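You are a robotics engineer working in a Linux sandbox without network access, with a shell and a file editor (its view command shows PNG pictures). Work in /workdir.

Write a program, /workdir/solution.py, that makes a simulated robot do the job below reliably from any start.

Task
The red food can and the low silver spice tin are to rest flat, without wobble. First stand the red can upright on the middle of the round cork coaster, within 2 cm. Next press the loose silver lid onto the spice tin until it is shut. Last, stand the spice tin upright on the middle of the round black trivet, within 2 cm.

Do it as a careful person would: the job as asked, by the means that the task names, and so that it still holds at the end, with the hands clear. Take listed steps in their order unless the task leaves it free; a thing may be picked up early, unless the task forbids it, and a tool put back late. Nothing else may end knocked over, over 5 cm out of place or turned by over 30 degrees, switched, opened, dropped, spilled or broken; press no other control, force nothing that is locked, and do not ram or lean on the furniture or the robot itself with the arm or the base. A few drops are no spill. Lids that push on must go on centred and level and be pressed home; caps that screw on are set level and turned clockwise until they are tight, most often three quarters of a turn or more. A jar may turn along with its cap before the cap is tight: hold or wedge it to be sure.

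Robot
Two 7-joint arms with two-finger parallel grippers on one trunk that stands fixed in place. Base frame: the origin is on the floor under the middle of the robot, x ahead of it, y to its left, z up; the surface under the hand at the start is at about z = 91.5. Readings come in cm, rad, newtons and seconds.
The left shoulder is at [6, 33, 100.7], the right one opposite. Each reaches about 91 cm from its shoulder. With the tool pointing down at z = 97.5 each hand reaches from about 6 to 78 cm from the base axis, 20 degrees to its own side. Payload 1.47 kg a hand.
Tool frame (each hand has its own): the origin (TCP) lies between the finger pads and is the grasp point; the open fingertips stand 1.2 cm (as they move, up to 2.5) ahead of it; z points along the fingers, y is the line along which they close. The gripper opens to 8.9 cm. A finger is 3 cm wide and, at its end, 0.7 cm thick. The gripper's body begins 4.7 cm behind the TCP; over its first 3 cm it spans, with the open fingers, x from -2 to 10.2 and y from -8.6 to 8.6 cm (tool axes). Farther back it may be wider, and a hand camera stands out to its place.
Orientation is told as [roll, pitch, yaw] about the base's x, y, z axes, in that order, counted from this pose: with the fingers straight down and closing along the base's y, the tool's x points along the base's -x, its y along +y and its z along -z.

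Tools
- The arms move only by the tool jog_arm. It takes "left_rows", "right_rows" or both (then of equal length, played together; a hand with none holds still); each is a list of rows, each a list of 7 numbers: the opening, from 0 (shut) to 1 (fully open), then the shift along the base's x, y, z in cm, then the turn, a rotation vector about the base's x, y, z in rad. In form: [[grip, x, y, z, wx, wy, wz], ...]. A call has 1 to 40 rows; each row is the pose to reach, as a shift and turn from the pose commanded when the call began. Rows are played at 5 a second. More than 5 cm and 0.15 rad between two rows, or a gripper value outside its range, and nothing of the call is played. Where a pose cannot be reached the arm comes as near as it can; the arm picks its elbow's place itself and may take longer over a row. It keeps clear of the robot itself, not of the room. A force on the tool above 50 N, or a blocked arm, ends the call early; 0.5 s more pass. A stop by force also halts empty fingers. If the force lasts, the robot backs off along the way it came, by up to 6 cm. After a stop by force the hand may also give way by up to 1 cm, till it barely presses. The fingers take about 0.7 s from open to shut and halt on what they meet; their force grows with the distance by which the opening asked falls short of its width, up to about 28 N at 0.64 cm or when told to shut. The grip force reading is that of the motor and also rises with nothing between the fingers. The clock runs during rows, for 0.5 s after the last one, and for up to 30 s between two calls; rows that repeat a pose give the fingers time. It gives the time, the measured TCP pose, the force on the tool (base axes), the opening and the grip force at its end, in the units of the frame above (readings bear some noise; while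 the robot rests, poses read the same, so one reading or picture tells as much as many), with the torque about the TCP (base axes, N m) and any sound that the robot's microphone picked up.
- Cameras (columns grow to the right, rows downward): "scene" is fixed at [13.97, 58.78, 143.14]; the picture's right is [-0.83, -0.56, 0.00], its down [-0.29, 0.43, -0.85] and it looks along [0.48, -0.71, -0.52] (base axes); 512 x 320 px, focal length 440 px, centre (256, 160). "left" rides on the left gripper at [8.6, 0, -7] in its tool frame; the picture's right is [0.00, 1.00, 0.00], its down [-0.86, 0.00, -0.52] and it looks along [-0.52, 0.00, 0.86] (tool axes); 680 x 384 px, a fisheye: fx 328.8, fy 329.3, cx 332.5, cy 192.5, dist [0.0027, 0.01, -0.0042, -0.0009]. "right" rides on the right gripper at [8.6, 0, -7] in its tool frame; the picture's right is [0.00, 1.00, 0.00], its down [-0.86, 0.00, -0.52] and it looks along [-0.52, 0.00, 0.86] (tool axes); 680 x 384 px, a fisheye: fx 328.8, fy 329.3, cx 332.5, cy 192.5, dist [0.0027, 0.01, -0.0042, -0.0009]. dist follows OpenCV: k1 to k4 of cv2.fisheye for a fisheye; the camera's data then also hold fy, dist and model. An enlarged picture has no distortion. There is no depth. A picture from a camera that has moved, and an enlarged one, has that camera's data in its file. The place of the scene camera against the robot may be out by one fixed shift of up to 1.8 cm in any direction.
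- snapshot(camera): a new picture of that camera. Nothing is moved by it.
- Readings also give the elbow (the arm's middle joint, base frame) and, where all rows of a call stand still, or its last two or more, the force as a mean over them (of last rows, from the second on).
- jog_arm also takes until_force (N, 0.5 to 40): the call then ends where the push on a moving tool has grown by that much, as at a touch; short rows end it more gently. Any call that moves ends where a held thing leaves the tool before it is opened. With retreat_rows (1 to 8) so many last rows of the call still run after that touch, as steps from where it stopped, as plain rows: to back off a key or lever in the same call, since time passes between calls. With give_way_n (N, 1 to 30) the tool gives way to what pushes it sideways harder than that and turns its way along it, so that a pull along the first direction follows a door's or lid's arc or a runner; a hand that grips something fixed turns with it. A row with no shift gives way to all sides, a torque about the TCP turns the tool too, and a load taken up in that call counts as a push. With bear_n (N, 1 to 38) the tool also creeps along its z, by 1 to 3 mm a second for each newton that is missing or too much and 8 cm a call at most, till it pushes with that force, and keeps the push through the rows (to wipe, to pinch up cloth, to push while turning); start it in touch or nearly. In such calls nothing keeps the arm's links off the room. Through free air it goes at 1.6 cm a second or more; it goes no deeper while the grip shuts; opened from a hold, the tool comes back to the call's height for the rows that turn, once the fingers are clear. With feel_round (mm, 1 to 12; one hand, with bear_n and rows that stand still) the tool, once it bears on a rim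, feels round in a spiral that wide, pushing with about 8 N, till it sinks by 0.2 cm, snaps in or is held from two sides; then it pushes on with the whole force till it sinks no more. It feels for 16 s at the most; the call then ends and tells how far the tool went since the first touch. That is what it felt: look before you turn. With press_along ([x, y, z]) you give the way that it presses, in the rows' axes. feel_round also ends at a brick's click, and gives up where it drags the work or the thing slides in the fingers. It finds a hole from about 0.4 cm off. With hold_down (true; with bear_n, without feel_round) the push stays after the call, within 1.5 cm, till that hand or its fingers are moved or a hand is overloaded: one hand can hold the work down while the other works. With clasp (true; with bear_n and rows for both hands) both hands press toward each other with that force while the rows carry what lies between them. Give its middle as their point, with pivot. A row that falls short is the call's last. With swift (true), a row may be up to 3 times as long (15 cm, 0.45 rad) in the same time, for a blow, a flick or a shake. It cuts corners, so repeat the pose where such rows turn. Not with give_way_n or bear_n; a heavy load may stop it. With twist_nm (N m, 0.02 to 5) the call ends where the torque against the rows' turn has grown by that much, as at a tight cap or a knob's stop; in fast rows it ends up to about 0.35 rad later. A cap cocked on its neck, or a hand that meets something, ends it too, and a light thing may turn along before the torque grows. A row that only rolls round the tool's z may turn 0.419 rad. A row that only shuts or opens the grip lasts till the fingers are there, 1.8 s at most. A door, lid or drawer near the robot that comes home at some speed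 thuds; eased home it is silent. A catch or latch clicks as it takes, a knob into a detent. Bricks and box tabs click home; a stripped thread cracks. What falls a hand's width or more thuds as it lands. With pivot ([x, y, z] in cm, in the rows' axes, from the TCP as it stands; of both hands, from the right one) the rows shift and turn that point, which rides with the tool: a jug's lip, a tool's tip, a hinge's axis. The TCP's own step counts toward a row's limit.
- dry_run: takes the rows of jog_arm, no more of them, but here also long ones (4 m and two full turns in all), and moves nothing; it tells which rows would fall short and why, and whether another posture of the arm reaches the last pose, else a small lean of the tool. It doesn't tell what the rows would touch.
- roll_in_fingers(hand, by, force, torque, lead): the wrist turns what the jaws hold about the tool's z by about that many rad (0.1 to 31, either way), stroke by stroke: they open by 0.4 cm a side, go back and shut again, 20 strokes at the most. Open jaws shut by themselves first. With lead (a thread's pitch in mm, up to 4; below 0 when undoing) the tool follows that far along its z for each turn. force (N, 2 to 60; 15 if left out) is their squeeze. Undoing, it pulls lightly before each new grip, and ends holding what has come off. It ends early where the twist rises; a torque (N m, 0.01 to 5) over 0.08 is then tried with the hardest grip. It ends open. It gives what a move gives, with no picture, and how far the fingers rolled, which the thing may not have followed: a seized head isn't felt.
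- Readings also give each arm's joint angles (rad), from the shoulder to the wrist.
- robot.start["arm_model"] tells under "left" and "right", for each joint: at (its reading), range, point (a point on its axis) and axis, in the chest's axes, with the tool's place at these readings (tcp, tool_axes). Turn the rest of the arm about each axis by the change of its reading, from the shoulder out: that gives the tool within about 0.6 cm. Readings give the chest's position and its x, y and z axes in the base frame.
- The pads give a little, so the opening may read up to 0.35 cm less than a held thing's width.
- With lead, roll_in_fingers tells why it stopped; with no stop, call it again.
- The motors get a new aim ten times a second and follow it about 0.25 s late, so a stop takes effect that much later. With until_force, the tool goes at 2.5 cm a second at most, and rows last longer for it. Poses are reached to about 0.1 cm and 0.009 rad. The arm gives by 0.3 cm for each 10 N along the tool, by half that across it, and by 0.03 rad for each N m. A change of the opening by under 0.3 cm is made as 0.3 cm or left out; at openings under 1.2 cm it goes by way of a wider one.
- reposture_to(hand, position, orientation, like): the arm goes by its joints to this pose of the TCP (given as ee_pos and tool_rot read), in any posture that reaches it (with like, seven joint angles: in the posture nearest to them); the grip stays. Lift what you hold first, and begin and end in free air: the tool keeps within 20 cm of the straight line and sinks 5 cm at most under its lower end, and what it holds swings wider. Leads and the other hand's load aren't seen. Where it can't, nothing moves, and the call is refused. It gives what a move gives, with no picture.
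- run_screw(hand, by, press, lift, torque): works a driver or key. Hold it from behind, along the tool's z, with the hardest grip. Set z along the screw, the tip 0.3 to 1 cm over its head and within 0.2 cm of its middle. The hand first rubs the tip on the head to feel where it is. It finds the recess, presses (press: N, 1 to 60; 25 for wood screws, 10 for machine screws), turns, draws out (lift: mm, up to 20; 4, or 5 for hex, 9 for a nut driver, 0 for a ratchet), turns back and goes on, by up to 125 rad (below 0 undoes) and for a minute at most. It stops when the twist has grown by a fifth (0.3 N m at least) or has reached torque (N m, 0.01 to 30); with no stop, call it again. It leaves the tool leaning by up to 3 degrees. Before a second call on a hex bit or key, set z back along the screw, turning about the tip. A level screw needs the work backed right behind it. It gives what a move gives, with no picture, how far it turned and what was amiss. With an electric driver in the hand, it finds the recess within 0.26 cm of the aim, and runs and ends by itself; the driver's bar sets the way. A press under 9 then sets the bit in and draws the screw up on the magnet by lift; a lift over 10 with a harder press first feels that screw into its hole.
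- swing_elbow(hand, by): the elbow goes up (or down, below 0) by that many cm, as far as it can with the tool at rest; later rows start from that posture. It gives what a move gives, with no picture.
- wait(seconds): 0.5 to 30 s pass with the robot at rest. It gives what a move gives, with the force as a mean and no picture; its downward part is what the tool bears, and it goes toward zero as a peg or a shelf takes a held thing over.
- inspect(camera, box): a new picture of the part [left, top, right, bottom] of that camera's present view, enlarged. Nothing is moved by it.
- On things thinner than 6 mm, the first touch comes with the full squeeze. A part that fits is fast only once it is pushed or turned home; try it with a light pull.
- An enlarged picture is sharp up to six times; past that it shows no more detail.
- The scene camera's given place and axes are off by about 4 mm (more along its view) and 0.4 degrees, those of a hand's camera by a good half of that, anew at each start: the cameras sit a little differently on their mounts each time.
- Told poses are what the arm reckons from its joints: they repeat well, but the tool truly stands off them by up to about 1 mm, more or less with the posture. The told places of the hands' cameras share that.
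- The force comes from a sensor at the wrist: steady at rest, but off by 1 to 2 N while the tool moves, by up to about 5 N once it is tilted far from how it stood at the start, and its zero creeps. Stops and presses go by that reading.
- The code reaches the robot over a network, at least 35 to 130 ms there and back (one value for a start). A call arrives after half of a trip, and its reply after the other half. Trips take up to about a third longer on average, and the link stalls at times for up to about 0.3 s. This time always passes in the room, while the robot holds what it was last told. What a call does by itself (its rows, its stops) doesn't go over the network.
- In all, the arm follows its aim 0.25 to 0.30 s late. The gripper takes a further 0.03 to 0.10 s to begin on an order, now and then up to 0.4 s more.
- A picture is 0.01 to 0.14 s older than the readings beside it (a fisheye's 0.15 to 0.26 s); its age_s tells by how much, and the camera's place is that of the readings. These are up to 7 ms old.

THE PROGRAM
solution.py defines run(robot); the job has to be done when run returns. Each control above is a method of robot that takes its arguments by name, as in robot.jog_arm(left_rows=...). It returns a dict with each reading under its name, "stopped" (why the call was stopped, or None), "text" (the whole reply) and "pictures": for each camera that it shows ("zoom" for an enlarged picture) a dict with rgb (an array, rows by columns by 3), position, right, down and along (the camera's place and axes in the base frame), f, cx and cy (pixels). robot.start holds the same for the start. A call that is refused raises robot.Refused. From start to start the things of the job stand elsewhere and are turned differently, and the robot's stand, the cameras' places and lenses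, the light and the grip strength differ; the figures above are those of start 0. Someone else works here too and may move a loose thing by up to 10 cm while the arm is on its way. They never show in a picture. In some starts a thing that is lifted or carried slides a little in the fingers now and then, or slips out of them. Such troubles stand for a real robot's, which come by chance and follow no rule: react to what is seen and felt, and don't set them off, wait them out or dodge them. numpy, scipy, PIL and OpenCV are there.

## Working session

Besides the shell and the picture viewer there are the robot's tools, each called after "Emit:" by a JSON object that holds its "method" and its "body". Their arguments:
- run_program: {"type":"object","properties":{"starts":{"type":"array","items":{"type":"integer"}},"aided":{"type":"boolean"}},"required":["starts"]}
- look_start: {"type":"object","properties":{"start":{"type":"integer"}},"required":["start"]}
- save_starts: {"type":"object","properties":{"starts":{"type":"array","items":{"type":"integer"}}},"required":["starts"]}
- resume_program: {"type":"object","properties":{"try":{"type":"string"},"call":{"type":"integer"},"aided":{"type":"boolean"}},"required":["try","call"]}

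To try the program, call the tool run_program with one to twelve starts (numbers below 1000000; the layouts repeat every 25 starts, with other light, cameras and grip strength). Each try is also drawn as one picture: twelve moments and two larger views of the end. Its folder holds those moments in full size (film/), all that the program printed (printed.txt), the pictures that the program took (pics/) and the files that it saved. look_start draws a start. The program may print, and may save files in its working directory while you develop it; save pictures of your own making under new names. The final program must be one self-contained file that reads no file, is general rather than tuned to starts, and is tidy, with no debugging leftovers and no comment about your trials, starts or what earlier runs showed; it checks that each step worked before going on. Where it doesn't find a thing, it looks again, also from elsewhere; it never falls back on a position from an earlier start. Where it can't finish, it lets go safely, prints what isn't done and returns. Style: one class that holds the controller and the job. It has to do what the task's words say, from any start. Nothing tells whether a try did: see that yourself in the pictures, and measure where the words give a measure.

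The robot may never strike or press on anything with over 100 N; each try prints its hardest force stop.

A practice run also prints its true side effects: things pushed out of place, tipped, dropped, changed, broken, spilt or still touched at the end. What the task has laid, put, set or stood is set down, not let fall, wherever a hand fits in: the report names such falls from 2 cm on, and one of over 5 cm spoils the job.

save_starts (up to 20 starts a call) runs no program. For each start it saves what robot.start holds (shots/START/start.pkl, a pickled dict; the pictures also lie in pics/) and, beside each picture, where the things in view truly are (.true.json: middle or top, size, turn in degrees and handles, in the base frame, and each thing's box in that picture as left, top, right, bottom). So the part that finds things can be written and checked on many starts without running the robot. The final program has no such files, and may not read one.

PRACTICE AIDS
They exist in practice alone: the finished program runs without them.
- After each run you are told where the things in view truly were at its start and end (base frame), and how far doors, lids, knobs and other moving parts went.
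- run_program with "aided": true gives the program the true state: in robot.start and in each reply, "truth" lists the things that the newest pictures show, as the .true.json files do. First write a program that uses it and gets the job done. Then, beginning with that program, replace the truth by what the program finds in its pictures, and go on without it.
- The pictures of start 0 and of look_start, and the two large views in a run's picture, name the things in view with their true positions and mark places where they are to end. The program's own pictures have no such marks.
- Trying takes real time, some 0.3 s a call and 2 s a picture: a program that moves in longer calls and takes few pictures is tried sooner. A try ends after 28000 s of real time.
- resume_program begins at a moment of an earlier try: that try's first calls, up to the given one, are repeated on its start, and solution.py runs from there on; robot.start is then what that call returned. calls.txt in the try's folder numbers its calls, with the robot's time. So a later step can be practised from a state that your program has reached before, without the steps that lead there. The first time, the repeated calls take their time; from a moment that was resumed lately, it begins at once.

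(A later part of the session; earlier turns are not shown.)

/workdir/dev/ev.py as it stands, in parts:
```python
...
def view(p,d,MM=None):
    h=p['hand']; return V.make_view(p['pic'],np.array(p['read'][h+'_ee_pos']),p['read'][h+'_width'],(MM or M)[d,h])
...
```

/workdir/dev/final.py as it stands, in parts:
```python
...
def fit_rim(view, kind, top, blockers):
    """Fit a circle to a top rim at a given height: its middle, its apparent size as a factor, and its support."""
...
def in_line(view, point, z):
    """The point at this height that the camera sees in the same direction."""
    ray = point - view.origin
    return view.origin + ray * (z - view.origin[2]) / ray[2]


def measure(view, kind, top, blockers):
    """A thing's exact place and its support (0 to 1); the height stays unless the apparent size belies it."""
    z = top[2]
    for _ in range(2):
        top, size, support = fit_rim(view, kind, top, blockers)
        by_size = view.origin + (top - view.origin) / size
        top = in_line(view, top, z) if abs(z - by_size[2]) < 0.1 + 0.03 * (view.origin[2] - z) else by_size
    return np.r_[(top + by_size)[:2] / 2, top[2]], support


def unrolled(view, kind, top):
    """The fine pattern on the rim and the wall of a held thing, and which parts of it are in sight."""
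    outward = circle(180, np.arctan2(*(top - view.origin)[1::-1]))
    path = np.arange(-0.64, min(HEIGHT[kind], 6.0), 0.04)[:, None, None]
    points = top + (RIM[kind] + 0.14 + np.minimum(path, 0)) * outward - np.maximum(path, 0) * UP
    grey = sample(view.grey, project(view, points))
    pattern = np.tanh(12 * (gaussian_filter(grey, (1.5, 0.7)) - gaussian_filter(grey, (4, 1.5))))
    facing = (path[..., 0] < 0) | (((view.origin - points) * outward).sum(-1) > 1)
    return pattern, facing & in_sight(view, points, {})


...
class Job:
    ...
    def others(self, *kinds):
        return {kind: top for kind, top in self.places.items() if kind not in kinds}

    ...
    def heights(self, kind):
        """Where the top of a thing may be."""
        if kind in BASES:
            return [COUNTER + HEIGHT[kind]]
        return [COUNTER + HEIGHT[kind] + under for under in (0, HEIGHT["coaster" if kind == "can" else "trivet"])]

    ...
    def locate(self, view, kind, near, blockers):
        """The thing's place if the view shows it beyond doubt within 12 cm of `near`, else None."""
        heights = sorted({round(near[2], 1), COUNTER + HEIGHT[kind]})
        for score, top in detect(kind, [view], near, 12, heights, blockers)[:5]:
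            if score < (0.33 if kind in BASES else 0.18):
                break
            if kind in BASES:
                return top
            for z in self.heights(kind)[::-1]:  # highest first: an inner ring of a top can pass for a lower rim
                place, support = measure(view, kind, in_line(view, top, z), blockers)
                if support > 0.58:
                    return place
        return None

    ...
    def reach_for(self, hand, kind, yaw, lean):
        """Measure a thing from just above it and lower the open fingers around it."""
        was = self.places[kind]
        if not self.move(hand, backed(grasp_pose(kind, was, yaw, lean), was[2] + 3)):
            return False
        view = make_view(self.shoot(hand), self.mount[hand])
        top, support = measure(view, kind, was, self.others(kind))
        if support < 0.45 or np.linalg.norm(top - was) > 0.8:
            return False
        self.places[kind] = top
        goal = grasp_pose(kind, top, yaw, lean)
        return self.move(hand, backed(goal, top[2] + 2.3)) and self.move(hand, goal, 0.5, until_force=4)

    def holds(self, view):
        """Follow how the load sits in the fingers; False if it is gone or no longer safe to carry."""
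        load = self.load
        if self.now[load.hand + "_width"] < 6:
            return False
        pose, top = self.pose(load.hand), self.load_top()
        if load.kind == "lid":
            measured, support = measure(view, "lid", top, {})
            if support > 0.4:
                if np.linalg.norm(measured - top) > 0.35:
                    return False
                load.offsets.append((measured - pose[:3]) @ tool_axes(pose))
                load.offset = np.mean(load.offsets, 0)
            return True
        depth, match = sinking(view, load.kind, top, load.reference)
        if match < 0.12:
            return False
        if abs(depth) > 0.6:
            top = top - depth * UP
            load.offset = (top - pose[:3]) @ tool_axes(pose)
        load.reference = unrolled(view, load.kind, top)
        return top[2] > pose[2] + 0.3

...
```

Emit:
{"method": "run_program", "body": {"starts": [202,203]}}

```text
start 202: the program ran to its end; ended at 216 s after 160 calls; force stops 0; side effects: none; picture: runs/011_start202/film.png
truly, at the start (base frame, cm): can of tomatoes middle [49.0, 27.7, 97.8], turned -90.0 degrees; cork coaster middle [48.0, 30.0, 91.9], turned -90.0 degrees; spice tin middle [72.5, 9.2, 93.8], turned -155.0 degrees; trivet middle [50.8, -18.4, 92.4], turned 11.0 degrees; spice tin lid middle [59.0, 13.0, 92.1], turned -90.0 degrees; empty ramekin middle [73.0, -10.0, 94.1], turned -90.0 degrees
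truly, at the end (base frame, cm): can of tomatoes middle [48.2, 30.2, 97.8], turned -86.0 degrees; cork coaster middle [48.0, 30.0, 91.9], turned -90.0 degrees; spice tin middle [51.0, -18.8, 95.6], turned -161.0 degrees; trivet middle [50.8, -18.4, 92.4], turned 11.0 degrees; spice tin lid middle [51.0, -18.9, 97.6], turned -116.0 degrees
truly, parts that move: utensil drawer slides from 0 (shut) to 360 (open) mm: 0 at the start, 0 to 0 on the way, 0 at the end; cookbook cover turns from 0 (shut) to 175 (open) degrees: 0 at the start, 0 to 0 on the way, 0 at the end; first chapters of the cookbook turns from 0 (shut) to 165 (open) degrees: 0 at the start, 0 to 0 on the way, 0 at the end; linen drawer slides from 0 (shut) to 360 (open) mm: 0 at the start, 0 to 0 on the way, 0 at the end
Done.

start 203: the program ran to its end; ended at 261 s after 200 calls; force stops 0; side effects: none; picture: runs/011_start203/film.png
truly, at the start (base frame, cm): can of tomatoes middle [54.0, 22.7, 97.8], turned -90.0 degrees; cork coaster middle [53.0, 25.0, 91.9], turned -90.0 degrees; spice tin middle [77.7, -0.9, 93.8], turned -1.0 degrees; trivet middle [50.4, -23.2, 92.4], turned -125.0 degrees; spice tin lid middle [64.0, 8.0, 92.1], turned -90.0 degrees
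truly, at the end (base frame, cm): can of tomatoes middle [53.2, 25.0, 97.8], turned -91.0 degrees; cork coaster middle [53.0, 25.0, 91.9], turned -90.0 degrees; spice tin middle [50.8, -23.3, 95.6], turned -32.0 degrees; trivet middle [50.4, -23.2, 92.4], turned -125.0 degrees; spice tin lid middle [50.8, -23.3, 97.6], turned -76.0 degrees
truly, parts that move: utensil drawer slides from 0 (shut) to 360 (open) mm: 0 at the start, 0 to 0 on the way, 0 at the end; linen drawer slides from 0 (shut) to 360 (open) mm: 0 at the start, 0 to 0 on the way, 0 at the end; cookbook cover turns from 0 (shut) to 175 (open) degrees: 0 at the start, 0 to 0 on the way, 0 at the end
Done.
```

```bash
cd /workdir && cut -c1-170 runs/011_start203/log.txt | sed 's/^\(.\{7\}\) */\1/' | grep -v "^.\{7\}# "
```

```text
   0.0 > stand can coaster
   0.0 > survey
  33.1 < find_all [8] = {can:(0.40,[54.25, 22.75, 103.3]) tin:(0.30,[78.0, -0.75, 96.1]) lid:(0.48,[64.05, 7.8, 92.7]) coaster:(0.44,[53.0, 25.0, 92.3]) trivet:(0.53,
  33.1 < survey = True {can:[54.25, 22.75, 103.3] tin:[78.0, -0.75, 96.1] lid:[64.05, 7.8, 92.7] coaster:[53.0, 25.0, 92.3] trivet:[50.75, -23.5, 93.3]} dishes ([77.83,
  33.1 < plan can [53.0, 25.0, 92.3] coaster = {cost=0.00 hand=left start=[54.25, 22.75, 100.5, 2.93, 0.0] end=[53.0, 25.0, 100.5, 2.97, 0.0] kind=can spot=[53.0, 25.0,
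  33.1 > visit left [53.0, 25.0, 100.5, 2.97, 0.0] coaster can
       . measure can [54.15, 22.79, 103.3] = ([54.07, 22.64, 103.3],0.85)
  46.2 < look left coaster can = view {coaster:[53.25, 25.0, 92.3] can:[54.07, 22.64, 103.3]}
  46.2 < visit = True 
  46.2 > pick {cost=0.00 hand=left start=[54.25, 22.75, 100.5, 2.93, 0.0] end=[53.0, 25.0, 100.5, 2.97, 0.0] kind=can spot=[53.0, 25.0, 92.3] base=coaster}
  46.2 > visit left [54.25, 22.75, 100.5, 2.93, 0.0] can
       . measure can [54.07, 22.39, 103.3] = ([54.06, 22.64, 103.3],0.92)
  48.3 < look left can = view {can:[54.06, 22.64, 103.3]}
  48.3 < visit = True 
       . measure can [54.06, 22.64, 103.3] = ([54.07, 22.66, 103.3],0.88)
  55.0 < reach_for left can 2.93 0.00 = True 
  57.8 < look left = view {}
  57.8 < pick = True 
  57.8 > bring {cost=0.00 hand=left start=[54.25, 22.75, 100.5, 2.93, 0.0] end=[53.0, 25.0, 100.5, 2.97, 0.0] kind=can spot=[53.0, 25.0, 92.3] base=coaster}
  60.1 < look left = view {}
       . sinking can [54.04, 22.67, 105.27] = (-0.00,0.96)
  60.1 < holds view = True [-0.01, 0.0, -2.74]
  62.7 < look left coaster = view {coaster:[53.25, 25.0, 92.3]}
       . sinking can [53.29, 24.95, 105.27] = (-0.00,0.98)
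  62.7 < holds view = True [-0.01, 0.0, -2.74]
  62.7 < bring = True 
  64.0 > set_down
  66.3 ! stopped in row 9 (left hand): the force on the tool changed by as much as was asked; the commanded pose now li  [] [([53.27, 25.08, 100.67], 7.4)]
  66.3 > let_go 103.30
       . measure can [53.46, 24.99, 103.3] = ([53.26, 25.01, 103.3],0.91)
  70.6 < look left can coaster = view {coaster:[53.25, 25.0, 92.3] can:[53.26, 25.01, 103.3]}
  70.6 < let_go = None 
  70.6 < set_down = None 
  70.6 < stand = True 
  70.6 > put_lid_on
  70.6 < plan lid [78.0, -0.75, 96.1] tin = None 
  70.6 > plan_to_free_spot tin (lid,trivet)
  70.6 < plan tin [56.75, -2.5, 91.5] = {cost=6.37 hand=left start=[78.0, -0.75, 93.9, 2.7, 0.5] end=[56.75, -2.5, 93.9, 2.53, 0.5] kind=tin spot=[56.75, -2.5, 91.5] 
  70.6 < plan_to_free_spot = {cost=6.37 hand=left start=[78.0, -0.75, 93.9, 2.7, 0.5] end=[56.75, -2.5, 93.9, 2.53, 0.5] kind=tin spot=[56.75, -2.5, 91.5] base=None} 
  70.6 > pick {cost=6.37 hand=left start=[78.0, -0.75, 93.9, 2.7, 0.5] end=[56.75, -2.5, 93.9, 2.53, 0.5] kind=tin spot=[56.75, -2.5, 91.5] base=None}
  70.6 > visit left [78.0, -0.75, 93.9, 2.7, 0.5] tin
       . measure tin [77.55, -0.66, 97.9] = ([77.75, -0.99, 96.02],0.88)
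       . measure lid [64.74, 7.27, 94.5] = ([64.14, 7.86, 92.96],0.96)
  74.7 < look left tin = view {lid:[64.05, 7.8, 92.7] tin:[77.75, -0.99, 96.02]}
  74.7 < visit = True 
       . measure tin [77.75, -0.99, 96.02] = ([77.71, -0.96, 96.02],0.87)
  82.0 < reach_for left tin 2.70 0.50 = True 
  84.5 < look left = view {}
  84.5 < pick = True 
  84.5 > bring {cost=6.37 hand=left start=[78.0, -0.75, 93.9, 2.7, 0.5] end=[56.75, -2.5, 93.9, 2.53, 0.5] kind=tin spot=[56.75, -2.5, 91.5] base=None}
  86.9 < look left = view {}
       . sinking tin [77.72, -0.92, 98.06] = (-0.16,0.96)
  86.9 < holds view = True [1.08, 0.0, -1.94]
  90.6 < look left = view {}
       . sinking tin [63.81, -1.96, 98.14] = (-0.08,0.94)
  90.6 < holds view = True [1.08, 0.0, -1.94]
  93.5 < look left = view {}
       . sinking tin [56.76, -2.49, 98.04] = (-0.16,0.89)
  93.5 < holds view = True [1.08, 0.0, -1.94]
  93.5 < bring = True 
  94.7 > set_down
  97.0 ! stopped in row 9 (left hand): the force on the tool changed by as much as was asked; the commanded pose now li  [] [([56.77, -2.51, 94.03], 7.84)]
  97.0 > let_go 96.10
       . measure tin [56.79, -2.38, 97.9] = ([56.83, -2.66, 96.06],0.92)
       . measure lid [63.36, 7.17, 94.5] = ([63.27, 7.29, 94.5],0.51)
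       . measure lid [64.1, 7.85, 92.7] = ([64.02, 7.86, 92.7],0.93)
 101.8 < look left tin = view {lid:[64.05, 7.8, 92.7] trivet:[50.75, -23.5, 93.3] tin:[56.83, -2.66, 96.06]}
 101.8 < let_go = None 
 101.8 < set_down = None 
 101.8 < put_lid_on = None 
 101.8 > put_lid_on
 101.8 < plan lid [56.83, -2.66, 96.06] tin = {cost=0.26 hand=left start=[64.05, 7.8, 93.15, 1.86, 0.0] end=[56.83, -2.66, 96.91, 2.53, 0.0] kind=lid spot=[56.83, -2.66
 101.8 > visit left [56.83, -2.66, 96.91, 2.53, 0.0] tin
       . measure tin [57.54, -2.94, 97.9] = ([57.81, -3.07, 97.9],0.39)
       . measure tin [56.83, -2.41, 96.1] = ([56.77, -2.61, 96.1],0.92)
       . measure lid [64.05, 6.5, 94.5] = ([64.07, 7.68, 92.97],0.42)
       . measure lid [64.1, 7.85, 92.7] = ([64.06, 7.82, 92.7],1.00)
 104.8 < look left tin = view {lid:[64.05, 7.8, 92.7] tin:[56.77, -2.61, 96.1]}
 104.8 < visit = True 
 104.8 > pick {cost=0.26 hand=left start=[64.05, 7.8, 93.15, 1.86, 0.0] end=[56.83, -2.66, 96.91, 2.53, 0.0] kind=lid spot=[56.83, -2.66, 96.06] base=tin}
 104.8 > visit left [64.05, 7.8, 93.15, 1.86, 0.0] lid
       . measure lid [64.29, 7.13, 94.5] = ([64.1, 7.81, 92.93],0.92)
 108.0 < look left lid = view {lid:[64.1, 7.81, 92.93]}
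 108.0 < visit = True 
       . measure lid [64.1, 7.81, 92.93] = ([64.13, 7.81, 92.93],0.89)
 114.0 < reach_for left lid 1.86 0.00 = True 
 116.6 < look left = view {}
 116.6 < pick = True 
 116.6 > bring {cost=0.26 hand=left start=[64.05, 7.8, 93.15, 1.86, 0.0] end=[56.83, -2.66, 96.91, 2.53, 0.0] kind=lid spot=[56.83, -2.66, 96.06] base=tin}
 118.8 < look left = view {}
       . measure lid [64.13, 7.85, 95.39] = ([64.17, 7.82, 95.39],0.78)
 118.8 < holds view = True [-0.01, -0.02, 0.48]
 121.2 < look left = view {}
       . measure lid [64.12, 7.84, 97.91] = ([64.13, 7.82, 97.91],0.67)
 121.2 < holds view = True [-0.01, -0.02, 0.48]
       . measure tin [57.35, -2.84, 97.9] = ([57.18, -2.38, 97.54],0.25)
       . measure tin [56.77, -2.36, 96.1] = ([56.75, -2.62, 96.1],0.95)
 124.5 < look left tin = view {tin:[56.75, -2.62, 96.1]}
       . measure lid [53.11, -0.07, 98.24] = ([53.01, -0.13, 98.24],0.55)
 124.5 < holds view = True [-0.02, 0.01, 0.48]
 124.5 < bring = True 
 124.5 > seat_lid left
 130.2 ! stopped in row 7 (left hand): the force on the tool changed by as much as was asked; the commanded pose now li  [] [([56.85, -2.64, 97.58], 8.4)]
 131.6 ! stopped in row 3 (left hand): the force on the tool changed by as much as was asked; the commanded pose now li  [] [([56.86, -2.65, 97.58], 8.4)]
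 132.8 < seat_lid = False 
 132.8 > set_down
 141.6 ! stopped in row 25 (left hand): the force on the tool changed by as much as was asked; the commanded pose now l  [] [([64.2, 7.74, 93.44], 8.4)]
 141.6 > let_go 92.70
       . measure lid [64.6, 7.36, 94.5] = ([64.1, 7.78, 92.85],0.96)
       . measure tin [58.48, -2.03, 97.9] = ([58.29, -2.06, 97.9],0.49)
       . measure tin [57.0, -2.62, 96.1] = ([56.85, -2.66, 96.1],0.89)
 146.2 < look left lid = view {tin:[56.75, -2.62, 96.1] lid:[64.1, 7.78, 92.85]}
 146.2 < let_go = None 
 146.2 < set_down = None 
 146.2 < put_lid_on = None 
 146.2 > put_lid_on
 146.2 < plan lid [56.75, -2.62, 96.1] tin = {cost=0.19 hand=left start=[64.1, 7.78, 93.3, 3.26, 0.0] end=[56.75, -2.62, 96.95, 3.23, 0.0] kind=lid spot=[56.75, -2.62, 
 146.2 > visit left [56.75, -2.62, 96.95, 3.23, 0.0] tin
       . measure tin [57.85, -2.57, 97.9] = ([57.85, -2.48, 97.9],0.32)
       . measure tin [57.0, -2.62, 96.1] = ([56.85, -2.65, 96.1],0.90)
 149.4 < look left tin = view {tin:[56.85, -2.65, 96.1]}
 149.4 < visit = True 
 149.4 > pick {cost=0.19 hand=left start=[64.1, 7.78, 93.3, 3.26, 0.0] end=[56.75, -2.62, 96.95, 3.23, 0.0] kind=lid spot=[56.75, -2.62, 96.1] base=tin}
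 149.4 > visit left [64.1, 7.78, 93.3, 3.26, 0.0] lid
       . measure lid [64.65, 7.91, 94.5] = ([64.09, 7.84, 92.79],0.74)
 152.1 < look left lid = view {lid:[64.09, 7.84, 92.79]}
 152.1 < visit = True 
       . measure lid [64.09, 7.84, 92.79] = ([64.1, 7.86, 92.79],0.84)
 158.1 < reach_for left lid 3.26 0.00 = True 
 160.7 < look left = view {}
 160.7 < pick = True 
 160.7 > bring {cost=0.19 hand=left start=[64.1, 7.78, 93.3, 3.26, 0.0] end=[56.75, -2.62, 96.95, 3.23, 0.0] kind=lid spot=[56.75, -2.62, 96.1] base=tin}
 163.0 < look left = view {}
       . measure lid [64.09, 7.81, 95.24] = ([64.0, 7.81, 95.24],0.80)
 163.0 < holds view = True [-0.02, -0.0, 0.55]
 165.3 < look left = view {}
       . measure lid [64.06, 7.84, 97.7] = ([64.01, 7.84, 97.7],0.80)
 165.3 < holds view = True [-0.04, -0.0, 0.55]
 167.4 < look left = view {}
       . measure lid [64.02, 7.84, 98.32] = ([63.99, 7.78, 98.32],0.79)
 167.4 < holds view = True [-0.05, 0.01, 0.55]
       . measure tin [57.35, -2.62, 97.9] = ([56.85, -2.52, 96.69],0.47)
       . measure tin [56.6, -2.65, 96.1] = ([56.76, -2.67, 96.1],0.84)
 170.9 < look left tin = view {tin:[56.76, -2.67, 96.1]}
       . measure lid [52.38, -3.06, 98.29] = ([52.36, -3.06, 98.29],0.77)
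 170.9 < holds view = True [-0.05, 0.01, 0.55]
 170.9 < bring = True 
 170.9 > seat_lid left
 177.1 ! stopped in row 9 (left hand): the force on the tool changed by as much as was asked; the commanded pose now li  [] [([57.05, -2.63, 97.31], 8.44)]
 178.7 ! stopped in row 5 (left hand): the force on the tool changed by as much as was asked; the commanded pose now li  [] [([57.09, -2.69, 97.07], 8.44)]
 178.7 < seat_lid = True 
 178.7 > let_go 96.50
       . measure lidded tin [57.73, -2.56, 98.2] = ([58.26, -2.77, 98.2],0.40)
       . measure lidded tin [56.81, -2.62, 96.4] = ([57.01, -2.67, 96.4],0.93)
 182.9 < look left lidded tin = view {lidded tin:[57.01, -2.67, 96.4]}
 182.9 < let_go = None 
 182.9 < put_lid_on = None 
 182.9 > press_lid
 182.9 < plan lidded tin [57.01, -2.67, 91.5] = {cost=0.00 hand=left start=[57.01, -2.67, 93.9, 3.23, 0.0] end=[57.01, -2.67, 93.9, 3.23, 0.0] kind=lidded tin spot=[57.
 182.9 > visit left [57.01, -2.67, 93.9, 3.23, 0.0] lidded tin
       . measure lidded tin [57.95, -2.57, 98.2] = ([58.28, -2.85, 98.2],0.38)
       . measure lidded tin [57.06, -2.62, 96.4] = ([57.01, -2.69, 96.4],0.91)
 185.1 < look left lidded tin = view {lidded tin:[57.01, -2.69, 96.4]}
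 185.1 < visit = True 
 190.2 ! stopped in row 7 (left hand): the force on the tool changed by as much as was asked; the commanded pose now li  [] [([57.03, -2.69, 98.98], 0.0)]
 193.4 ! None snap [] [([57.1, -2.74, 98.84], 0.0)]
       . measure lidded tin [57.73, -2.58, 98.2] = ([58.18, -2.71, 98.2],0.37)
       . measure lidded tin [56.81, -2.64, 96.4] = ([56.94, -2.61, 96.4],0.93)
 201.6 < look left lidded tin = view {lidded tin:[56.94, -2.61, 96.4]}
 201.6 < press_lid = None 
 201.6 > stand lidded tin trivet
 201.6 < plan lidded tin [50.75, -23.5, 93.3] trivet = {cost=0.00 hand=right start=[56.94, -2.61, 93.9, -3.3, 0.0] end=[50.75, -23.5, 95.7, -3.63, 0.0] kind=lidded tin 
 201.6 > visit right [50.75, -23.5, 95.7, -3.63, 0.0] trivet
       . measure lidded tin [56.91, -5.51, 98.2] = ([56.87, -3.21, 96.76],0.54)
       . measure lidded tin [56.74, -2.81, 96.4] = ([56.86, -2.94, 96.4],0.52)
       . measure lidded tin [66.72, -5.51, 98.2] = ([65.46, -8.46, 100.12],0.00)
       . measure lidded tin [67.74, -2.81, 96.4] = ([66.06, -4.47, 97.52],0.00)
 210.4 < look right trivet = view {trivet:[50.75, -23.25, 93.3]}
 210.4 < visit = True 
 210.4 > pick {cost=0.00 hand=right start=[56.94, -2.61, 93.9, -3.3, 0.0] end=[50.75, -23.5, 95.7, -3.63, 0.0] kind=lidded tin spot=[50.75, -23.5, 93.3] base=trivet}
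 210.4 > visit right [56.94, -2.61, 93.9, -3.3, 0.0] lidded tin
       . measure lidded tin [57.67, -2.72, 98.2] = ([58.09, -2.77, 98.2],0.35)
       . measure lidded tin [56.74, -2.56, 96.4] = ([56.85, -2.52, 96.4],0.94)
 213.9 < look right lidded tin = view {trivet:[50.75, -23.25, 93.3] lidded tin:[56.85, -2.52, 96.4]}
 213.9 < visit = True 
       . measure lidded tin [56.85, -2.52, 96.4] = ([56.85, -2.51, 96.4],0.80)
 220.8 < reach_for right lidded tin -3.30 0.00 = True 
 223.4 < look right = view {}
 223.4 < pick = True 
 223.4 > bring {cost=0.00 hand=right start=[56.94, -2.61, 93.9, -3.3, 0.0] end=[50.75, -23.5, 95.7, -3.63, 0.0] kind=lidded tin spot=[50.75, -23.5, 93.3] base=trivet}
 225.7 < look right = view {}
       . sinking lidded tin [56.8, -2.49, 98.82] = (-0.00,0.60)
 225.7 < holds view = True [-0.01, 0.0, -2.39]
 228.0 < look right = view {}
       . sinking lidded tin [56.83, -2.5, 100.21] = (-0.00,0.75)
 228.0 < holds view = True [-0.01, 0.0, -2.39]
 230.9 < look right = view {}
       . sinking lidded tin [54.86, -9.42, 100.2] = (-0.00,0.72)
 230.9 < holds view = True [-0.01, 0.0, -2.39]
 234.7 < look right trivet = view {trivet:[50.75, -23.25, 93.3]}
       . sinking lidded tin [50.7, -23.23, 100.22] = (-0.00,0.59)
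 234.7 < holds view = True [-0.01, 0.0, -2.39]
 234.7 < bring = True 
 235.9 > set_down
 238.4 ! stopped in row 10 (right hand): the force on the tool changed by as much as was asked; the commanded pose now   [] [([50.78, -23.23, 95.79], 8.28)]
 238.4 > let_go 98.20
       . measure lidded tin [50.81, -23.17, 98.2] = ([50.84, -23.27, 98.2],0.96)
 242.6 < look right lidded tin trivet = view {trivet:[50.75, -23.25, 93.3] lidded tin:[50.84, -23.27, 98.2]}
 242.6 < let_go = None 
 242.6 < set_down = None 
 242.6 < stand = True 
 242.6 > stand can coaster
 242.6 < plan can [53.25, 25.0, 92.3] coaster = {cost=0.00 hand=left start=[53.26, 25.01, 100.5, 3.67, 0.0] end=[53.25, 25.0, 100.5, 3.67, 0.0] kind=can spot=[53.25, 25
 242.6 > visit left [53.25, 25.0, 100.5, 3.67, 0.0] coaster can
       . measure can [52.94, 25.22, 103.3] = ([53.28, 24.99, 103.3],0.98)
 250.0 < look left coaster can = view {coaster:[53.25, 25.0, 92.3] can:[53.28, 24.99, 103.3]}
 250.0 < visit = True 
 250.0 < stand = True 
 250.0 > stand lidded tin trivet
 250.0 < plan lidded tin [50.75, -23.25, 93.3] trivet = {cost=1.45 hand=right start=[50.84, -23.27, 95.7, -3.63, 0.0] end=[50.75, -23.25, 95.7, -3.63, 0.0] kind=lidded 
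 250.0 > visit right [50.75, -23.25, 95.7, -3.63, 0.0] trivet lidded tin
       . measure lidded tin [50.89, -23.22, 98.2] = ([50.84, -23.29, 98.2],0.97)
 257.4 < look right trivet lidded tin = view {trivet:[50.75, -23.25, 93.3] lidded tin:[50.84, -23.29, 98.2]}
 257.4 < visit = True 
 257.4 < stand = True 
```

View /workdir/runs/011_start203/film.png

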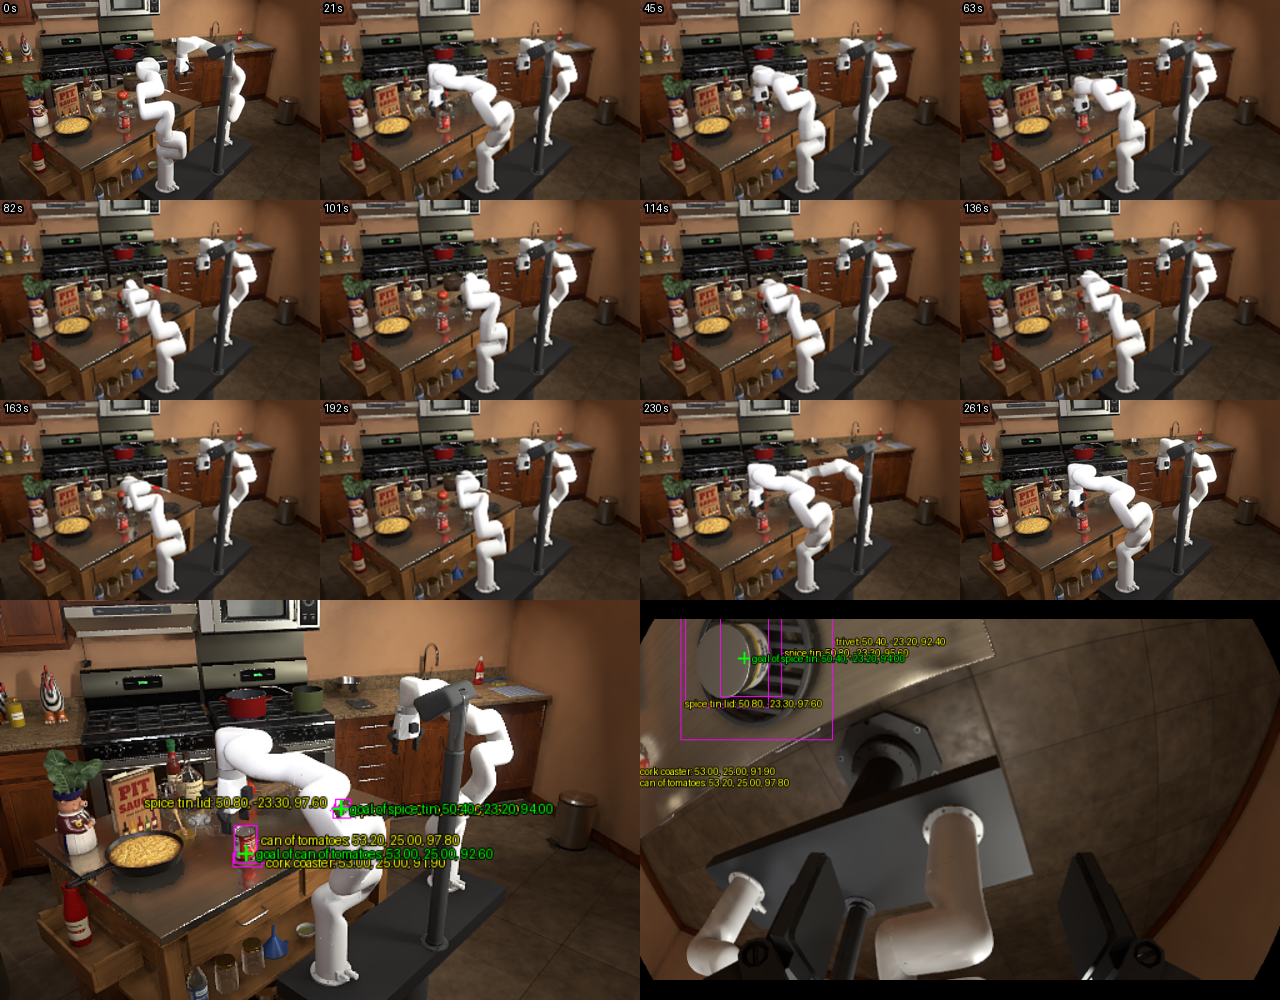

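```bash
cd /workdir && python3 - <<'E'
s=open('dev/final.py').read()
a=s.index("def measure("); b=s.index("def unrolled(")
s=s[:a]+'''def measure(view, kind, top, heights, blockers):
    """A thing's exact place and its support (0 to 1); the apparent size picks among the likely heights."""
    for _ in range(3):
        top, size, support = fit_rim(view, kind, top, blockers)
        by_size = view.origin + (top - view.origin) / size
        z = min(heights, key=lambda height: abs(height - by_size[2]))
        top = in_line(view, top, z) if abs(z - by_size[2]) < 0.1 + 0.03 * (view.origin[2] - z) else by_size
    return np.r_[(top + by_size)[:2] / 2, top[2]], support


'''+s[b:]
s=s.replace("measure(view, kind, in_line(view, top, z), blockers)","measure(view, kind, in_line(view, top, z), self.heights(kind), blockers)")
s=s.replace("measure(view, kind, was, self.others(kind))","measure(view, kind, was, [was[2]], self.others(kind))")
s=s.replace('measure(view, "lid", top, {})','measure(view, "lid", top, [top[2]], {})')
open('dev/final.py','w').write(s)
E
cat dev/final.py dev/shim.py > solution.py; grep -E "!|seat_lid|sinking|peer|survey" runs/011_start202/log.txt | cut -c1-200 | sed 's/^\(.\{7\}\) */\1/; s/the force on the tool changed by as much.*\] \[/F [/'
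```

```text
   0.0 > survey
  33.5 < survey = True {can:[49.25, 27.75, 103.3] tin:[72.75, 9.25, 96.1] lid:[59.05, 13.05, 92.7] coaster:[48.0, 30.25, 92.3] trivet:[51.0, -18.5, 93.3]} dishes ([72.25, -10.17, 96.7],[72.0, 23.83,
       . sinking can [49.02, 27.78, 105.18] = (-0.00,0.83)
       . sinking can [48.28, 29.97, 105.31] = (-0.00,0.89)
  66.9 ! stopped in row 9 (left hand): F [([48.29, 30.29, 100.66], 7.43)]
       . sinking tin [72.49, 9.35, 98.07] = (-0.00,0.74)
       . sinking tin [62.7, 2.49, 98.11] = (-0.00,0.71)
       . sinking tin [58.46, -0.54, 98.11] = (-0.00,0.79)
  98.0 ! stopped in row 9 (left hand): F [([58.58, -0.54, 93.95], 7.91)]
 127.7 > seat_lid left
 134.4 ! stopped in row 12 (left hand): F [([58.64, -0.59, 96.97], 8.44)]
 134.4 < seat_lid = True 
 146.3 ! stopped in row 7 (left hand): F [([58.69, -0.58, 98.86], 0.0)]
 149.6 ! None snap [] [([58.74, -0.58, 98.73], 0.0)]
       . sinking lidded tin [58.53, -0.77, 98.91] = (-0.00,0.63)
       . sinking lidded tin [58.53, -0.8, 100.17] = (-0.00,0.69)
       . sinking lidded tin [50.98, -18.73, 100.23] = (-0.00,0.51)
 192.8 ! stopped in row 9 (right hand): F [([51.02, -18.97, 95.76], 8.33)]
```

Emit:
{"method": "run_program", "body": {"starts": [204,205,206,207,208,209,210,211,212,213,214,215]}}

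```text
start 204: the program ran to its end; ended at 195 s after 143 calls; force stops 0; side effects: none; picture: runs/012_start204/film.png
truly, at the start (base frame, cm): can of tomatoes middle [54.0, 22.7, 97.8], turned -90.0 degrees; cork coaster middle [53.0, 25.0, 91.9], turned -90.0 degrees; spice tin middle [65.7, 18.6, 93.8], turned 85.0 degrees; trivet middle [63.0, -41.8, 92.4], turned -97.0 degrees; spice tin lid middle [64.0, 8.0, 92.1], turned -90.0 degrees
truly, at the end (base frame, cm): can of tomatoes middle [53.3, 25.1, 97.8], turned -87.0 degrees; cork coaster middle [53.0, 25.0, 91.9], turned -90.0 degrees; spice tin middle [63.3, -41.5, 95.6], turned 66.0 degrees; trivet middle [63.0, -41.8, 92.4], turned -97.0 degrees; spice tin lid middle [63.3, -41.5, 97.6], turned -49.0 degrees
truly, parts that move: utensil drawer slides from 0 (shut) to 360 (open) mm: 0 at the start, 0 to 0 on the way, 0 at the end; linen drawer slides from 0 (shut) to 360 (open) mm: 0 at the start, 0 to 0 on the way, 0 at the end; cookbook cover turns from 0 (shut) to 175 (open) degrees: 0 at the start, 0 to 0 on the way, 0 at the end
Done.

start 205: the program ran to its end; ended at 212 s after 164 calls; force stops 0; side effects: none; picture: runs/012_start205/film.png
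truly, at the start (base frame, cm): can of tomatoes middle [49.0, 27.7, 97.8], turned -90.0 degrees; cork coaster middle [48.0, 30.0, 91.9], turned -90.0 degrees; spice tin middle [70.4, 8.6, 93.8], turned -65.0 degrees; trivet middle [43.8, -20.4, 92.4], turned 73.0 degrees; spice tin lid middle [59.0, 13.0, 92.1], turned -90.0 degrees; empty ramekin middle [72.1, 23.7, 94.1], turned -90.0 degrees; utensil drawer middle [54.3, 40.7, 78.4], slid to 0.0 (shut 0.0, open 36.0)
truly, at the end (base frame, cm): can of tomatoes middle [48.1, 30.0, 97.8], turned -88.0 degrees; cork coaster middle [48.0, 30.0, 91.9], turned -90.0 degrees; spice tin middle [44.3, -20.4, 95.6], turned -60.0 degrees; trivet middle [43.8, -20.4, 92.4], turned 73.0 degrees; spice tin lid middle [44.3, -20.4, 97.6], turned -95.0 degrees
truly, parts that move: utensil drawer slides from 0 (shut) to 360 (open) mm: 0 at the start, 0 to 0 on the way, 0 at the end; cookbook cover turns from 0 (shut) to 175 (open) degrees: 0 at the start, 0 to 0 on the way, 0 at the end; first chapters of the cookbook turns from 0 (shut) to 165 (open) degrees: 0 at the start, 0 to 0 on the way, 0 at the end; linen drawer slides from 0 (shut) to 360 (open) mm: 0 at the start, 0 to 0 on the way, 0 at the end
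Done.

start 206: the program ran to its end; ended at 250 s after 188 calls; force stops 0; side effects: none; picture: runs/012_start206/film.png
truly, at the start (base frame, cm): can of tomatoes middle [49.0, 27.7, 97.8], turned -90.0 degrees; cork coaster middle [48.0, 30.0, 91.9], turned -90.0 degrees; spice tin middle [71.4, 10.9, 93.8], turned 140.0 degrees; trivet middle [52.9, -22.2, 92.4], turned 133.0 degrees; spice tin lid middle [59.0, 13.0, 92.1], turned -90.0 degrees
truly, at the end (base frame, cm): can of tomatoes middle [48.0, 30.1, 97.8], turned -87.0 degrees; cork coaster middle [48.0, 30.0, 91.9], turned -90.0 degrees; spice tin middle [53.3, -22.2, 95.6], turned 142.0 degrees; trivet middle [52.9, -22.2, 92.4], turned 133.0 degrees; spice tin lid middle [53.3, -22.3, 97.6], turned -113.0 degrees
truly, parts that move: utensil drawer slides from 0 (shut) to 360 (open) mm: 0 at the start, 0 to 0 on the way, 0 at the end; cookbook cover turns from 0 (shut) to 175 (open) degrees: 0 at the start, 0 to 0 on the way, 0 at the end; first chapters of the cookbook turns from 0 (shut) to 165 (open) degrees: 0 at the start, 0 to 0 on the way, 0 at the end; linen drawer slides from 0 (shut) to 360 (open) mm: 0 at the start, 0 to 0 on the way, 0 at the end
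Done.

start 207: the program ran to its end; ended at 230 s after 163 calls; force stops 0; side effects: none; picture: runs/012_start207/film.png
truly, at the start (base frame, cm): can of tomatoes middle [54.0, 22.7, 97.8], turned -90.0 degrees; cork coaster middle [53.0, 25.0, 91.9], turned -90.0 degrees; spice tin middle [62.7, -7.5, 93.8], turned -38.0 degrees; trivet middle [52.6, -35.8, 92.4], turned 107.0 degrees; spice tin lid middle [64.0, 8.0, 92.1], turned -90.0 degrees
truly, at the end (base frame, cm): can of tomatoes middle [53.1, 25.0, 97.8], turned -88.0 degrees; cork coaster middle [53.0, 25.0, 91.9], turned -90.0 degrees; spice tin middle [53.0, -35.7, 95.6], turned -67.0 degrees; trivet middle [52.6, -35.8, 92.4], turned 107.0 degrees; spice tin lid middle [53.1, -35.8, 97.6], turned -165.0 degrees
truly, parts that move: utensil drawer slides from 0 (shut) to 360 (open) mm: 0 at the start, 0 to 0 on the way, 0 at the end; linen drawer slides from 0 (shut) to 360 (open) mm: 0 at the start, 0 to 0 on the way, 0 at the end
Done.

start 208: the program ran to its end; ended at 194 s after 138 calls; force stops 0; side effects: none; picture: runs/012_start208/film.png
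truly, at the start (base frame, cm): can of tomatoes middle [22.1, 61.3, 97.8], turned -45.0 degrees; cork coaster middle [19.8, 62.2, 91.9], turned -45.0 degrees; spice tin middle [32.4, 50.9, 93.8], turned -144.0 degrees; trivet middle [57.4, 16.8, 92.4], turned 160.0 degrees
truly, at the end (base frame, cm): can of tomatoes middle [19.8, 62.3, 97.8], turned -41.0 degrees; cork coaster middle [19.8, 62.2, 91.9], turned -45.0 degrees; spice tin middle [57.9, 17.0, 95.6], turned 165.0 degrees; trivet middle [57.4, 16.8, 92.4], turned 160.0 degrees; spice tin lid middle [57.9, 17.0, 97.6], turned -98.0 degrees; empty ramekin middle [41.3, 74.8, 94.1], turned -45.0 degrees; empty ramekin middle [65.8, 51.6, 94.1], turned -45.0 degrees
truly, parts that move: linen drawer slides from 0 (shut) to 360 (open) mm: 0 at the start, 0 to 0 on the way, 0 at the end; utensil drawer slides from 0 (shut) to 360 (open) mm: 0 at the start, 0 to 0 on the way, 0 at the end
Done.

start 209: the program ran to its end; ended at 218 s after 167 calls; force stops 0; side effects: none; picture: runs/012_start209/film.png
truly, at the start (base frame, cm): can of tomatoes middle [49.0, 17.7, 97.8], turned -90.0 degrees; cork coaster middle [48.0, 20.0, 91.9], turned -90.0 degrees; spice tin middle [75.5, 1.5, 93.8], turned 87.0 degrees; trivet middle [51.6, -30.8, 92.4], turned -46.0 degrees; spice tin lid middle [59.0, 3.0, 92.1], turned -90.0 degrees; linen drawer middle [54.3, -20.8, 78.4], slid to 0.0 (shut 0.0, open 36.0); empty ramekin middle [72.1, 13.7, 94.1], turned -90.0 degrees; empty ramekin middle [73.0, -20.0, 94.1], turned -90.0 degrees
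truly, at the end (base frame, cm): can of tomatoes middle [47.7, 20.1, 97.8], turned -88.0 degrees; cork coaster middle [47.8, 20.1, 91.9], turned -91.0 degrees; spice tin middle [52.0, -30.7, 95.6], turned 87.0 degrees; trivet middle [51.6, -30.8, 92.4], turned -46.0 degrees; spice tin lid middle [52.1, -30.7, 97.6], turned -152.0 degrees
truly, parts that move: linen drawer slides from 0 (shut) to 360 (open) mm: 0 at the start, 0 to 0 on the way, 0 at the end; utensil drawer slides from 0 (shut) to 360 (open) mm: 0 at the start, 0 to 0 on the way, 0 at the end; cookbook cover turns from 0 (shut) to 175 (open) degrees: 0 at the start, 0 to 0 on the way, 0 at the end
Done.

start 210: the program ran to its end; ended at 194 s after 140 calls; force stops 0; side effects: none; picture: runs/012_start210/film.png
truly, at the start (base frame, cm): can of tomatoes middle [39.0, 17.7, 97.8], turned -90.0 degrees; cork coaster middle [38.0, 20.0, 91.9], turned -90.0 degrees; spice tin middle [62.8, -5.2, 93.8], turned -158.0 degrees; trivet middle [44.5, -16.8, 92.4], turned 174.0 degrees; spice tin lid middle [49.0, 3.0, 92.1], turned -90.0 degrees; empty ramekin middle [62.1, 13.7, 94.1], turned -90.0 degrees; honey ramekin middle [69.2, 24.4, 94.1], turned -90.0 degrees; honey dipper middle [72.2, 23.9, 96.2], turned -92.0 degrees; utensil drawer middle [44.3, 30.7, 78.4], slid to 0.0 (shut 0.0, open 36.0); empty ramekin middle [63.0, -20.0, 94.1], turned -90.0 degrees; salt ramekin middle [74.8, 13.3, 94.1], turned -90.0 degrees
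truly, at the end (base frame, cm): can of tomatoes middle [38.0, 20.0, 97.8], turned -87.0 degrees; cork coaster middle [38.0, 20.0, 91.9], turned -90.0 degrees; spice tin middle [44.7, -16.7, 95.6], turned -162.0 degrees; trivet middle [44.5, -16.8, 92.4], turned 174.0 degrees; spice tin lid middle [44.7, -16.7, 97.6], turned -148.0 degrees; cornbread middle [63.7, 44.2, 94.1]; cast-iron skillet middle [62.7, 52.7, 94.4], turned 97.0 degrees; teaspoon middle [65.9, -30.7, 95.5], turned 56.0 degrees; mustard ramekin middle [64.4, -32.7, 94.1], turned -90.0 degrees; utensil drawer middle [44.3, 30.7, 78.4], slid to 0.0 (shut 0.0, open 36.0)
truly, parts that move: utensil drawer slides from 0 (shut) to 360 (open) mm: 0 at the start, 0 to 0 on the way, 0 at the end; cookbook cover turns from 0 (shut) to 175 (open) degrees: 0 at the start, 0 to 0 on the way, 0 at the end; first chapters of the cookbook turns from 0 (shut) to 165 (open) degrees: 0 at the start, 0 to 0 on the way, 0 at the end; linen drawer slides from 0 (shut) to 360 (open) mm: 0 at the start, 0 to 0 on the way, 0 at the end
Done.

start 211: the program ran to its end; ended at 216 s after 163 calls; force stops 0; side effects: none; picture: runs/012_start211/film.png
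truly, at the start (base frame, cm): can of tomatoes middle [49.0, 27.7, 97.8], turned -90.0 degrees; cork coaster middle [48.0, 30.0, 91.9], turned -90.0 degrees; spice tin middle [70.8, 8.2, 93.8], turned -76.0 degrees; trivet middle [51.0, -28.1, 92.4], turned 162.0 degrees; spice tin lid middle [59.0, 13.0, 92.1], turned -90.0 degrees; linen drawer middle [54.3, -10.8, 78.4], slid to 0.0 (shut 0.0, open 36.0); empty ramekin middle [73.0, -10.0, 94.1], turned -90.0 degrees; empty ramekin middle [72.1, 23.7, 94.1], turned -90.0 degrees; teaspoon middle [75.9, -20.7, 95.5], turned 56.0 degrees; mustard ramekin middle [74.4, -22.7, 94.1], turned -90.0 degrees
truly, at the end (base frame, cm): can of tomatoes middle [48.3, 30.1, 97.8], turned -87.0 degrees; cork coaster middle [48.0, 30.0, 91.9], turned -90.0 degrees; spice tin middle [51.3, -28.0, 95.6], turned -93.0 degrees; trivet middle [51.0, -28.1, 92.4], turned 162.0 degrees; spice tin lid middle [51.3, -28.0, 97.6], turned -107.0 degrees
truly, parts that move: linen drawer slides from 0 (shut) to 360 (open) mm: 0 at the start, 0 to 0 on the way, 0 at the end; utensil drawer slides from 0 (shut) to 360 (open) mm: 0 at the start, 0 to 0 on the way, 0 at the end; cookbook cover turns from 0 (shut) to 175 (open) degrees: 0 at the start, 0 to 0 on the way, 0 at the end; first chapters of the cookbook turns from 0 (shut) to 165 (open) degrees: 0 at the start, 0 to 0 on the way, 0 at the end
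Done.

start 212: the program ran to its end; ended at 182 s after 137 calls; force stops 0; side effects: none; picture: runs/012_start212/film.png
truly, at the start (base frame, cm): can of tomatoes middle [49.0, 22.7, 97.8], turned -90.0 degrees; cork coaster middle [48.0, 25.0, 91.9], turned -90.0 degrees; spice tin middle [56.0, -2.6, 93.8], turned -172.0 degrees; trivet middle [53.8, -36.1, 92.4], turned -53.0 degrees; spice tin lid middle [59.0, 8.0, 92.1], turned -90.0 degrees; empty ramekin middle [72.1, 18.7, 94.1], turned -90.0 degrees
truly, at the end (base frame, cm): can of tomatoes middle [48.2, 25.0, 97.8], turned -88.0 degrees; cork coaster middle [48.0, 25.0, 91.9], turned -90.0 degrees; spice tin middle [54.3, -36.1, 95.6], turned 154.0 degrees; trivet middle [53.8, -36.1, 92.4], turned -53.0 degrees; spice tin lid middle [54.3, -36.2, 97.6], turned -95.0 degrees
truly, parts that move: utensil drawer slides from 0 (shut) to 360 (open) mm: 0 at the start, 0 to 0 on the way, 0 at the end; cookbook cover turns from 0 (shut) to 175 (open) degrees: 0 at the start, 0 to 0 on the way, 0 at the end; first chapters of the cookbook turns from 0 (shut) to 165 (open) degrees: 0 at the start, 0 to 0 on the way, 0 at the end; linen drawer slides from 0 (shut) to 360 (open) mm: 0 at the start, 0 to 0 on the way, 0 at the end
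Done.

start 213: the program ran to its end; ended at 278 s after 191 calls; force stops 0; side effects: none; picture: runs/012_start213/film.png
truly, at the start (base frame, cm): can of tomatoes middle [54.0, 22.7, 97.8], turned -90.0 degrees; cork coaster middle [53.0, 25.0, 91.9], turned -90.0 degrees; spice tin middle [78.7, 3.1, 93.8], turned -2.0 degrees; trivet middle [52.7, -27.2, 92.4], turned -95.0 degrees; spice tin lid middle [64.0, 8.0, 92.1], turned -90.0 degrees; linen drawer middle [59.3, -15.8, 78.4], slid to 0.0 (shut 0.0, open 36.0)
truly, at the end (base frame, cm): can of tomatoes middle [53.2, 25.0, 97.8], turned -87.0 degrees; cork coaster middle [53.0, 25.0, 91.9], turned -90.0 degrees; spice tin middle [53.0, -27.2, 95.6], turned -30.0 degrees; trivet middle [52.7, -27.2, 92.4], turned -95.0 degrees; spice tin lid middle [53.0, -27.2, 97.6], turned -136.0 degrees
truly, parts that move: linen drawer slides from 0 (shut) to 360 (open) mm: 0 at the start, 0 to 0 on the way, 0 at the end; utensil drawer slides from 0 (shut) to 360 (open) mm: 0 at the start, 0 to 0 on the way, 0 at the end; cookbook cover turns from 0 (shut) to 175 (open) degrees: 0 at the start, 0 to 0 on the way, 0 at the end
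Done.

start 214: the program ran to its end; ended at 222 s after 166 calls; force stops 0; side effects: none; picture: runs/012_start214/film.png
truly, at the start (base frame, cm): can of tomatoes middle [54.0, 22.7, 97.8], turned -90.0 degrees; cork coaster middle [53.0, 25.0, 91.9], turned -90.0 degrees; spice tin middle [78.6, 5.9, 93.8], turned 20.0 degrees; trivet middle [47.0, -25.6, 92.4], turned 43.0 degrees; spice tin lid middle [64.0, 8.0, 92.1], turned -90.0 degrees
truly, at the end (base frame, cm): can of tomatoes middle [53.4, 25.0, 97.8], turned -88.0 degrees; cork coaster middle [53.0, 25.0, 91.9], turned -90.0 degrees; spice tin middle [47.5, -25.6, 95.6], turned 24.0 degrees; trivet middle [47.0, -25.6, 92.4], turned 43.0 degrees; spice tin lid middle [47.6, -25.6, 97.6], turned -143.0 degrees
truly, parts that move: utensil drawer slides from 0 (shut) to 360 (open) mm: 0 at the start, 0 to 0 on the way, 0 at the end; linen drawer slides from 0 (shut) to 360 (open) mm: 0 at the start, 0 to 0 on the way, 0 at the end; cookbook cover turns from 0 (shut) to 175 (open) degrees: 0 at the start, 0 to 0 on the way, 0 at the end; first chapters of the cookbook turns from 0 (shut) to 165 (open) degrees: 0 at the start, 0 to 0 on the way, 0 at the end
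Done.

start 215: the program ran to its end; ended at 182 s after 137 calls; force stops 0; side effects: none; picture: runs/012_start215/film.png
truly, at the start (base frame, cm): can of tomatoes middle [49.0, 22.7, 97.8], turned -90.0 degrees; cork coaster middle [48.0, 25.0, 91.9], turned -90.0 degrees; spice tin middle [58.1, -2.3, 93.8], turned 99.0 degrees; trivet middle [48.5, -31.6, 92.4], turned 156.0 degrees; spice tin lid middle [59.0, 8.0, 92.1], turned -90.0 degrees; linen drawer middle [54.3, -15.8, 78.4], slid to 0.0 (shut 0.0, open 36.0)
truly, at the end (base frame, cm): can of tomatoes middle [48.0, 25.0, 97.8], turned -88.0 degrees; cork coaster middle [48.0, 25.0, 91.9], turned -90.0 degrees; spice tin middle [48.7, -31.4, 95.6], turned 71.0 degrees; trivet middle [48.5, -31.6, 92.4], turned 156.0 degrees; spice tin lid middle [48.7, -31.5, 97.6], turned -97.0 degrees
truly, parts that move: linen drawer slides from 0 (shut) to 360 (open) mm: 0 at the start, 0 to 0 on the way, 0 at the end; utensil drawer slides from 0 (shut) to 360 (open) mm: 0 at the start, 0 to 0 on the way, 0 at the end; cookbook cover turns from 0 (shut) to 175 (open) degrees: 0 at the start, 0 to 0 on the way, 0 at the end; first chapters of the cookbook turns from 0 (shut) to 165 (open) degrees: 0 at the start, 0 to 0 on the way, 0 at the end
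Done.
```

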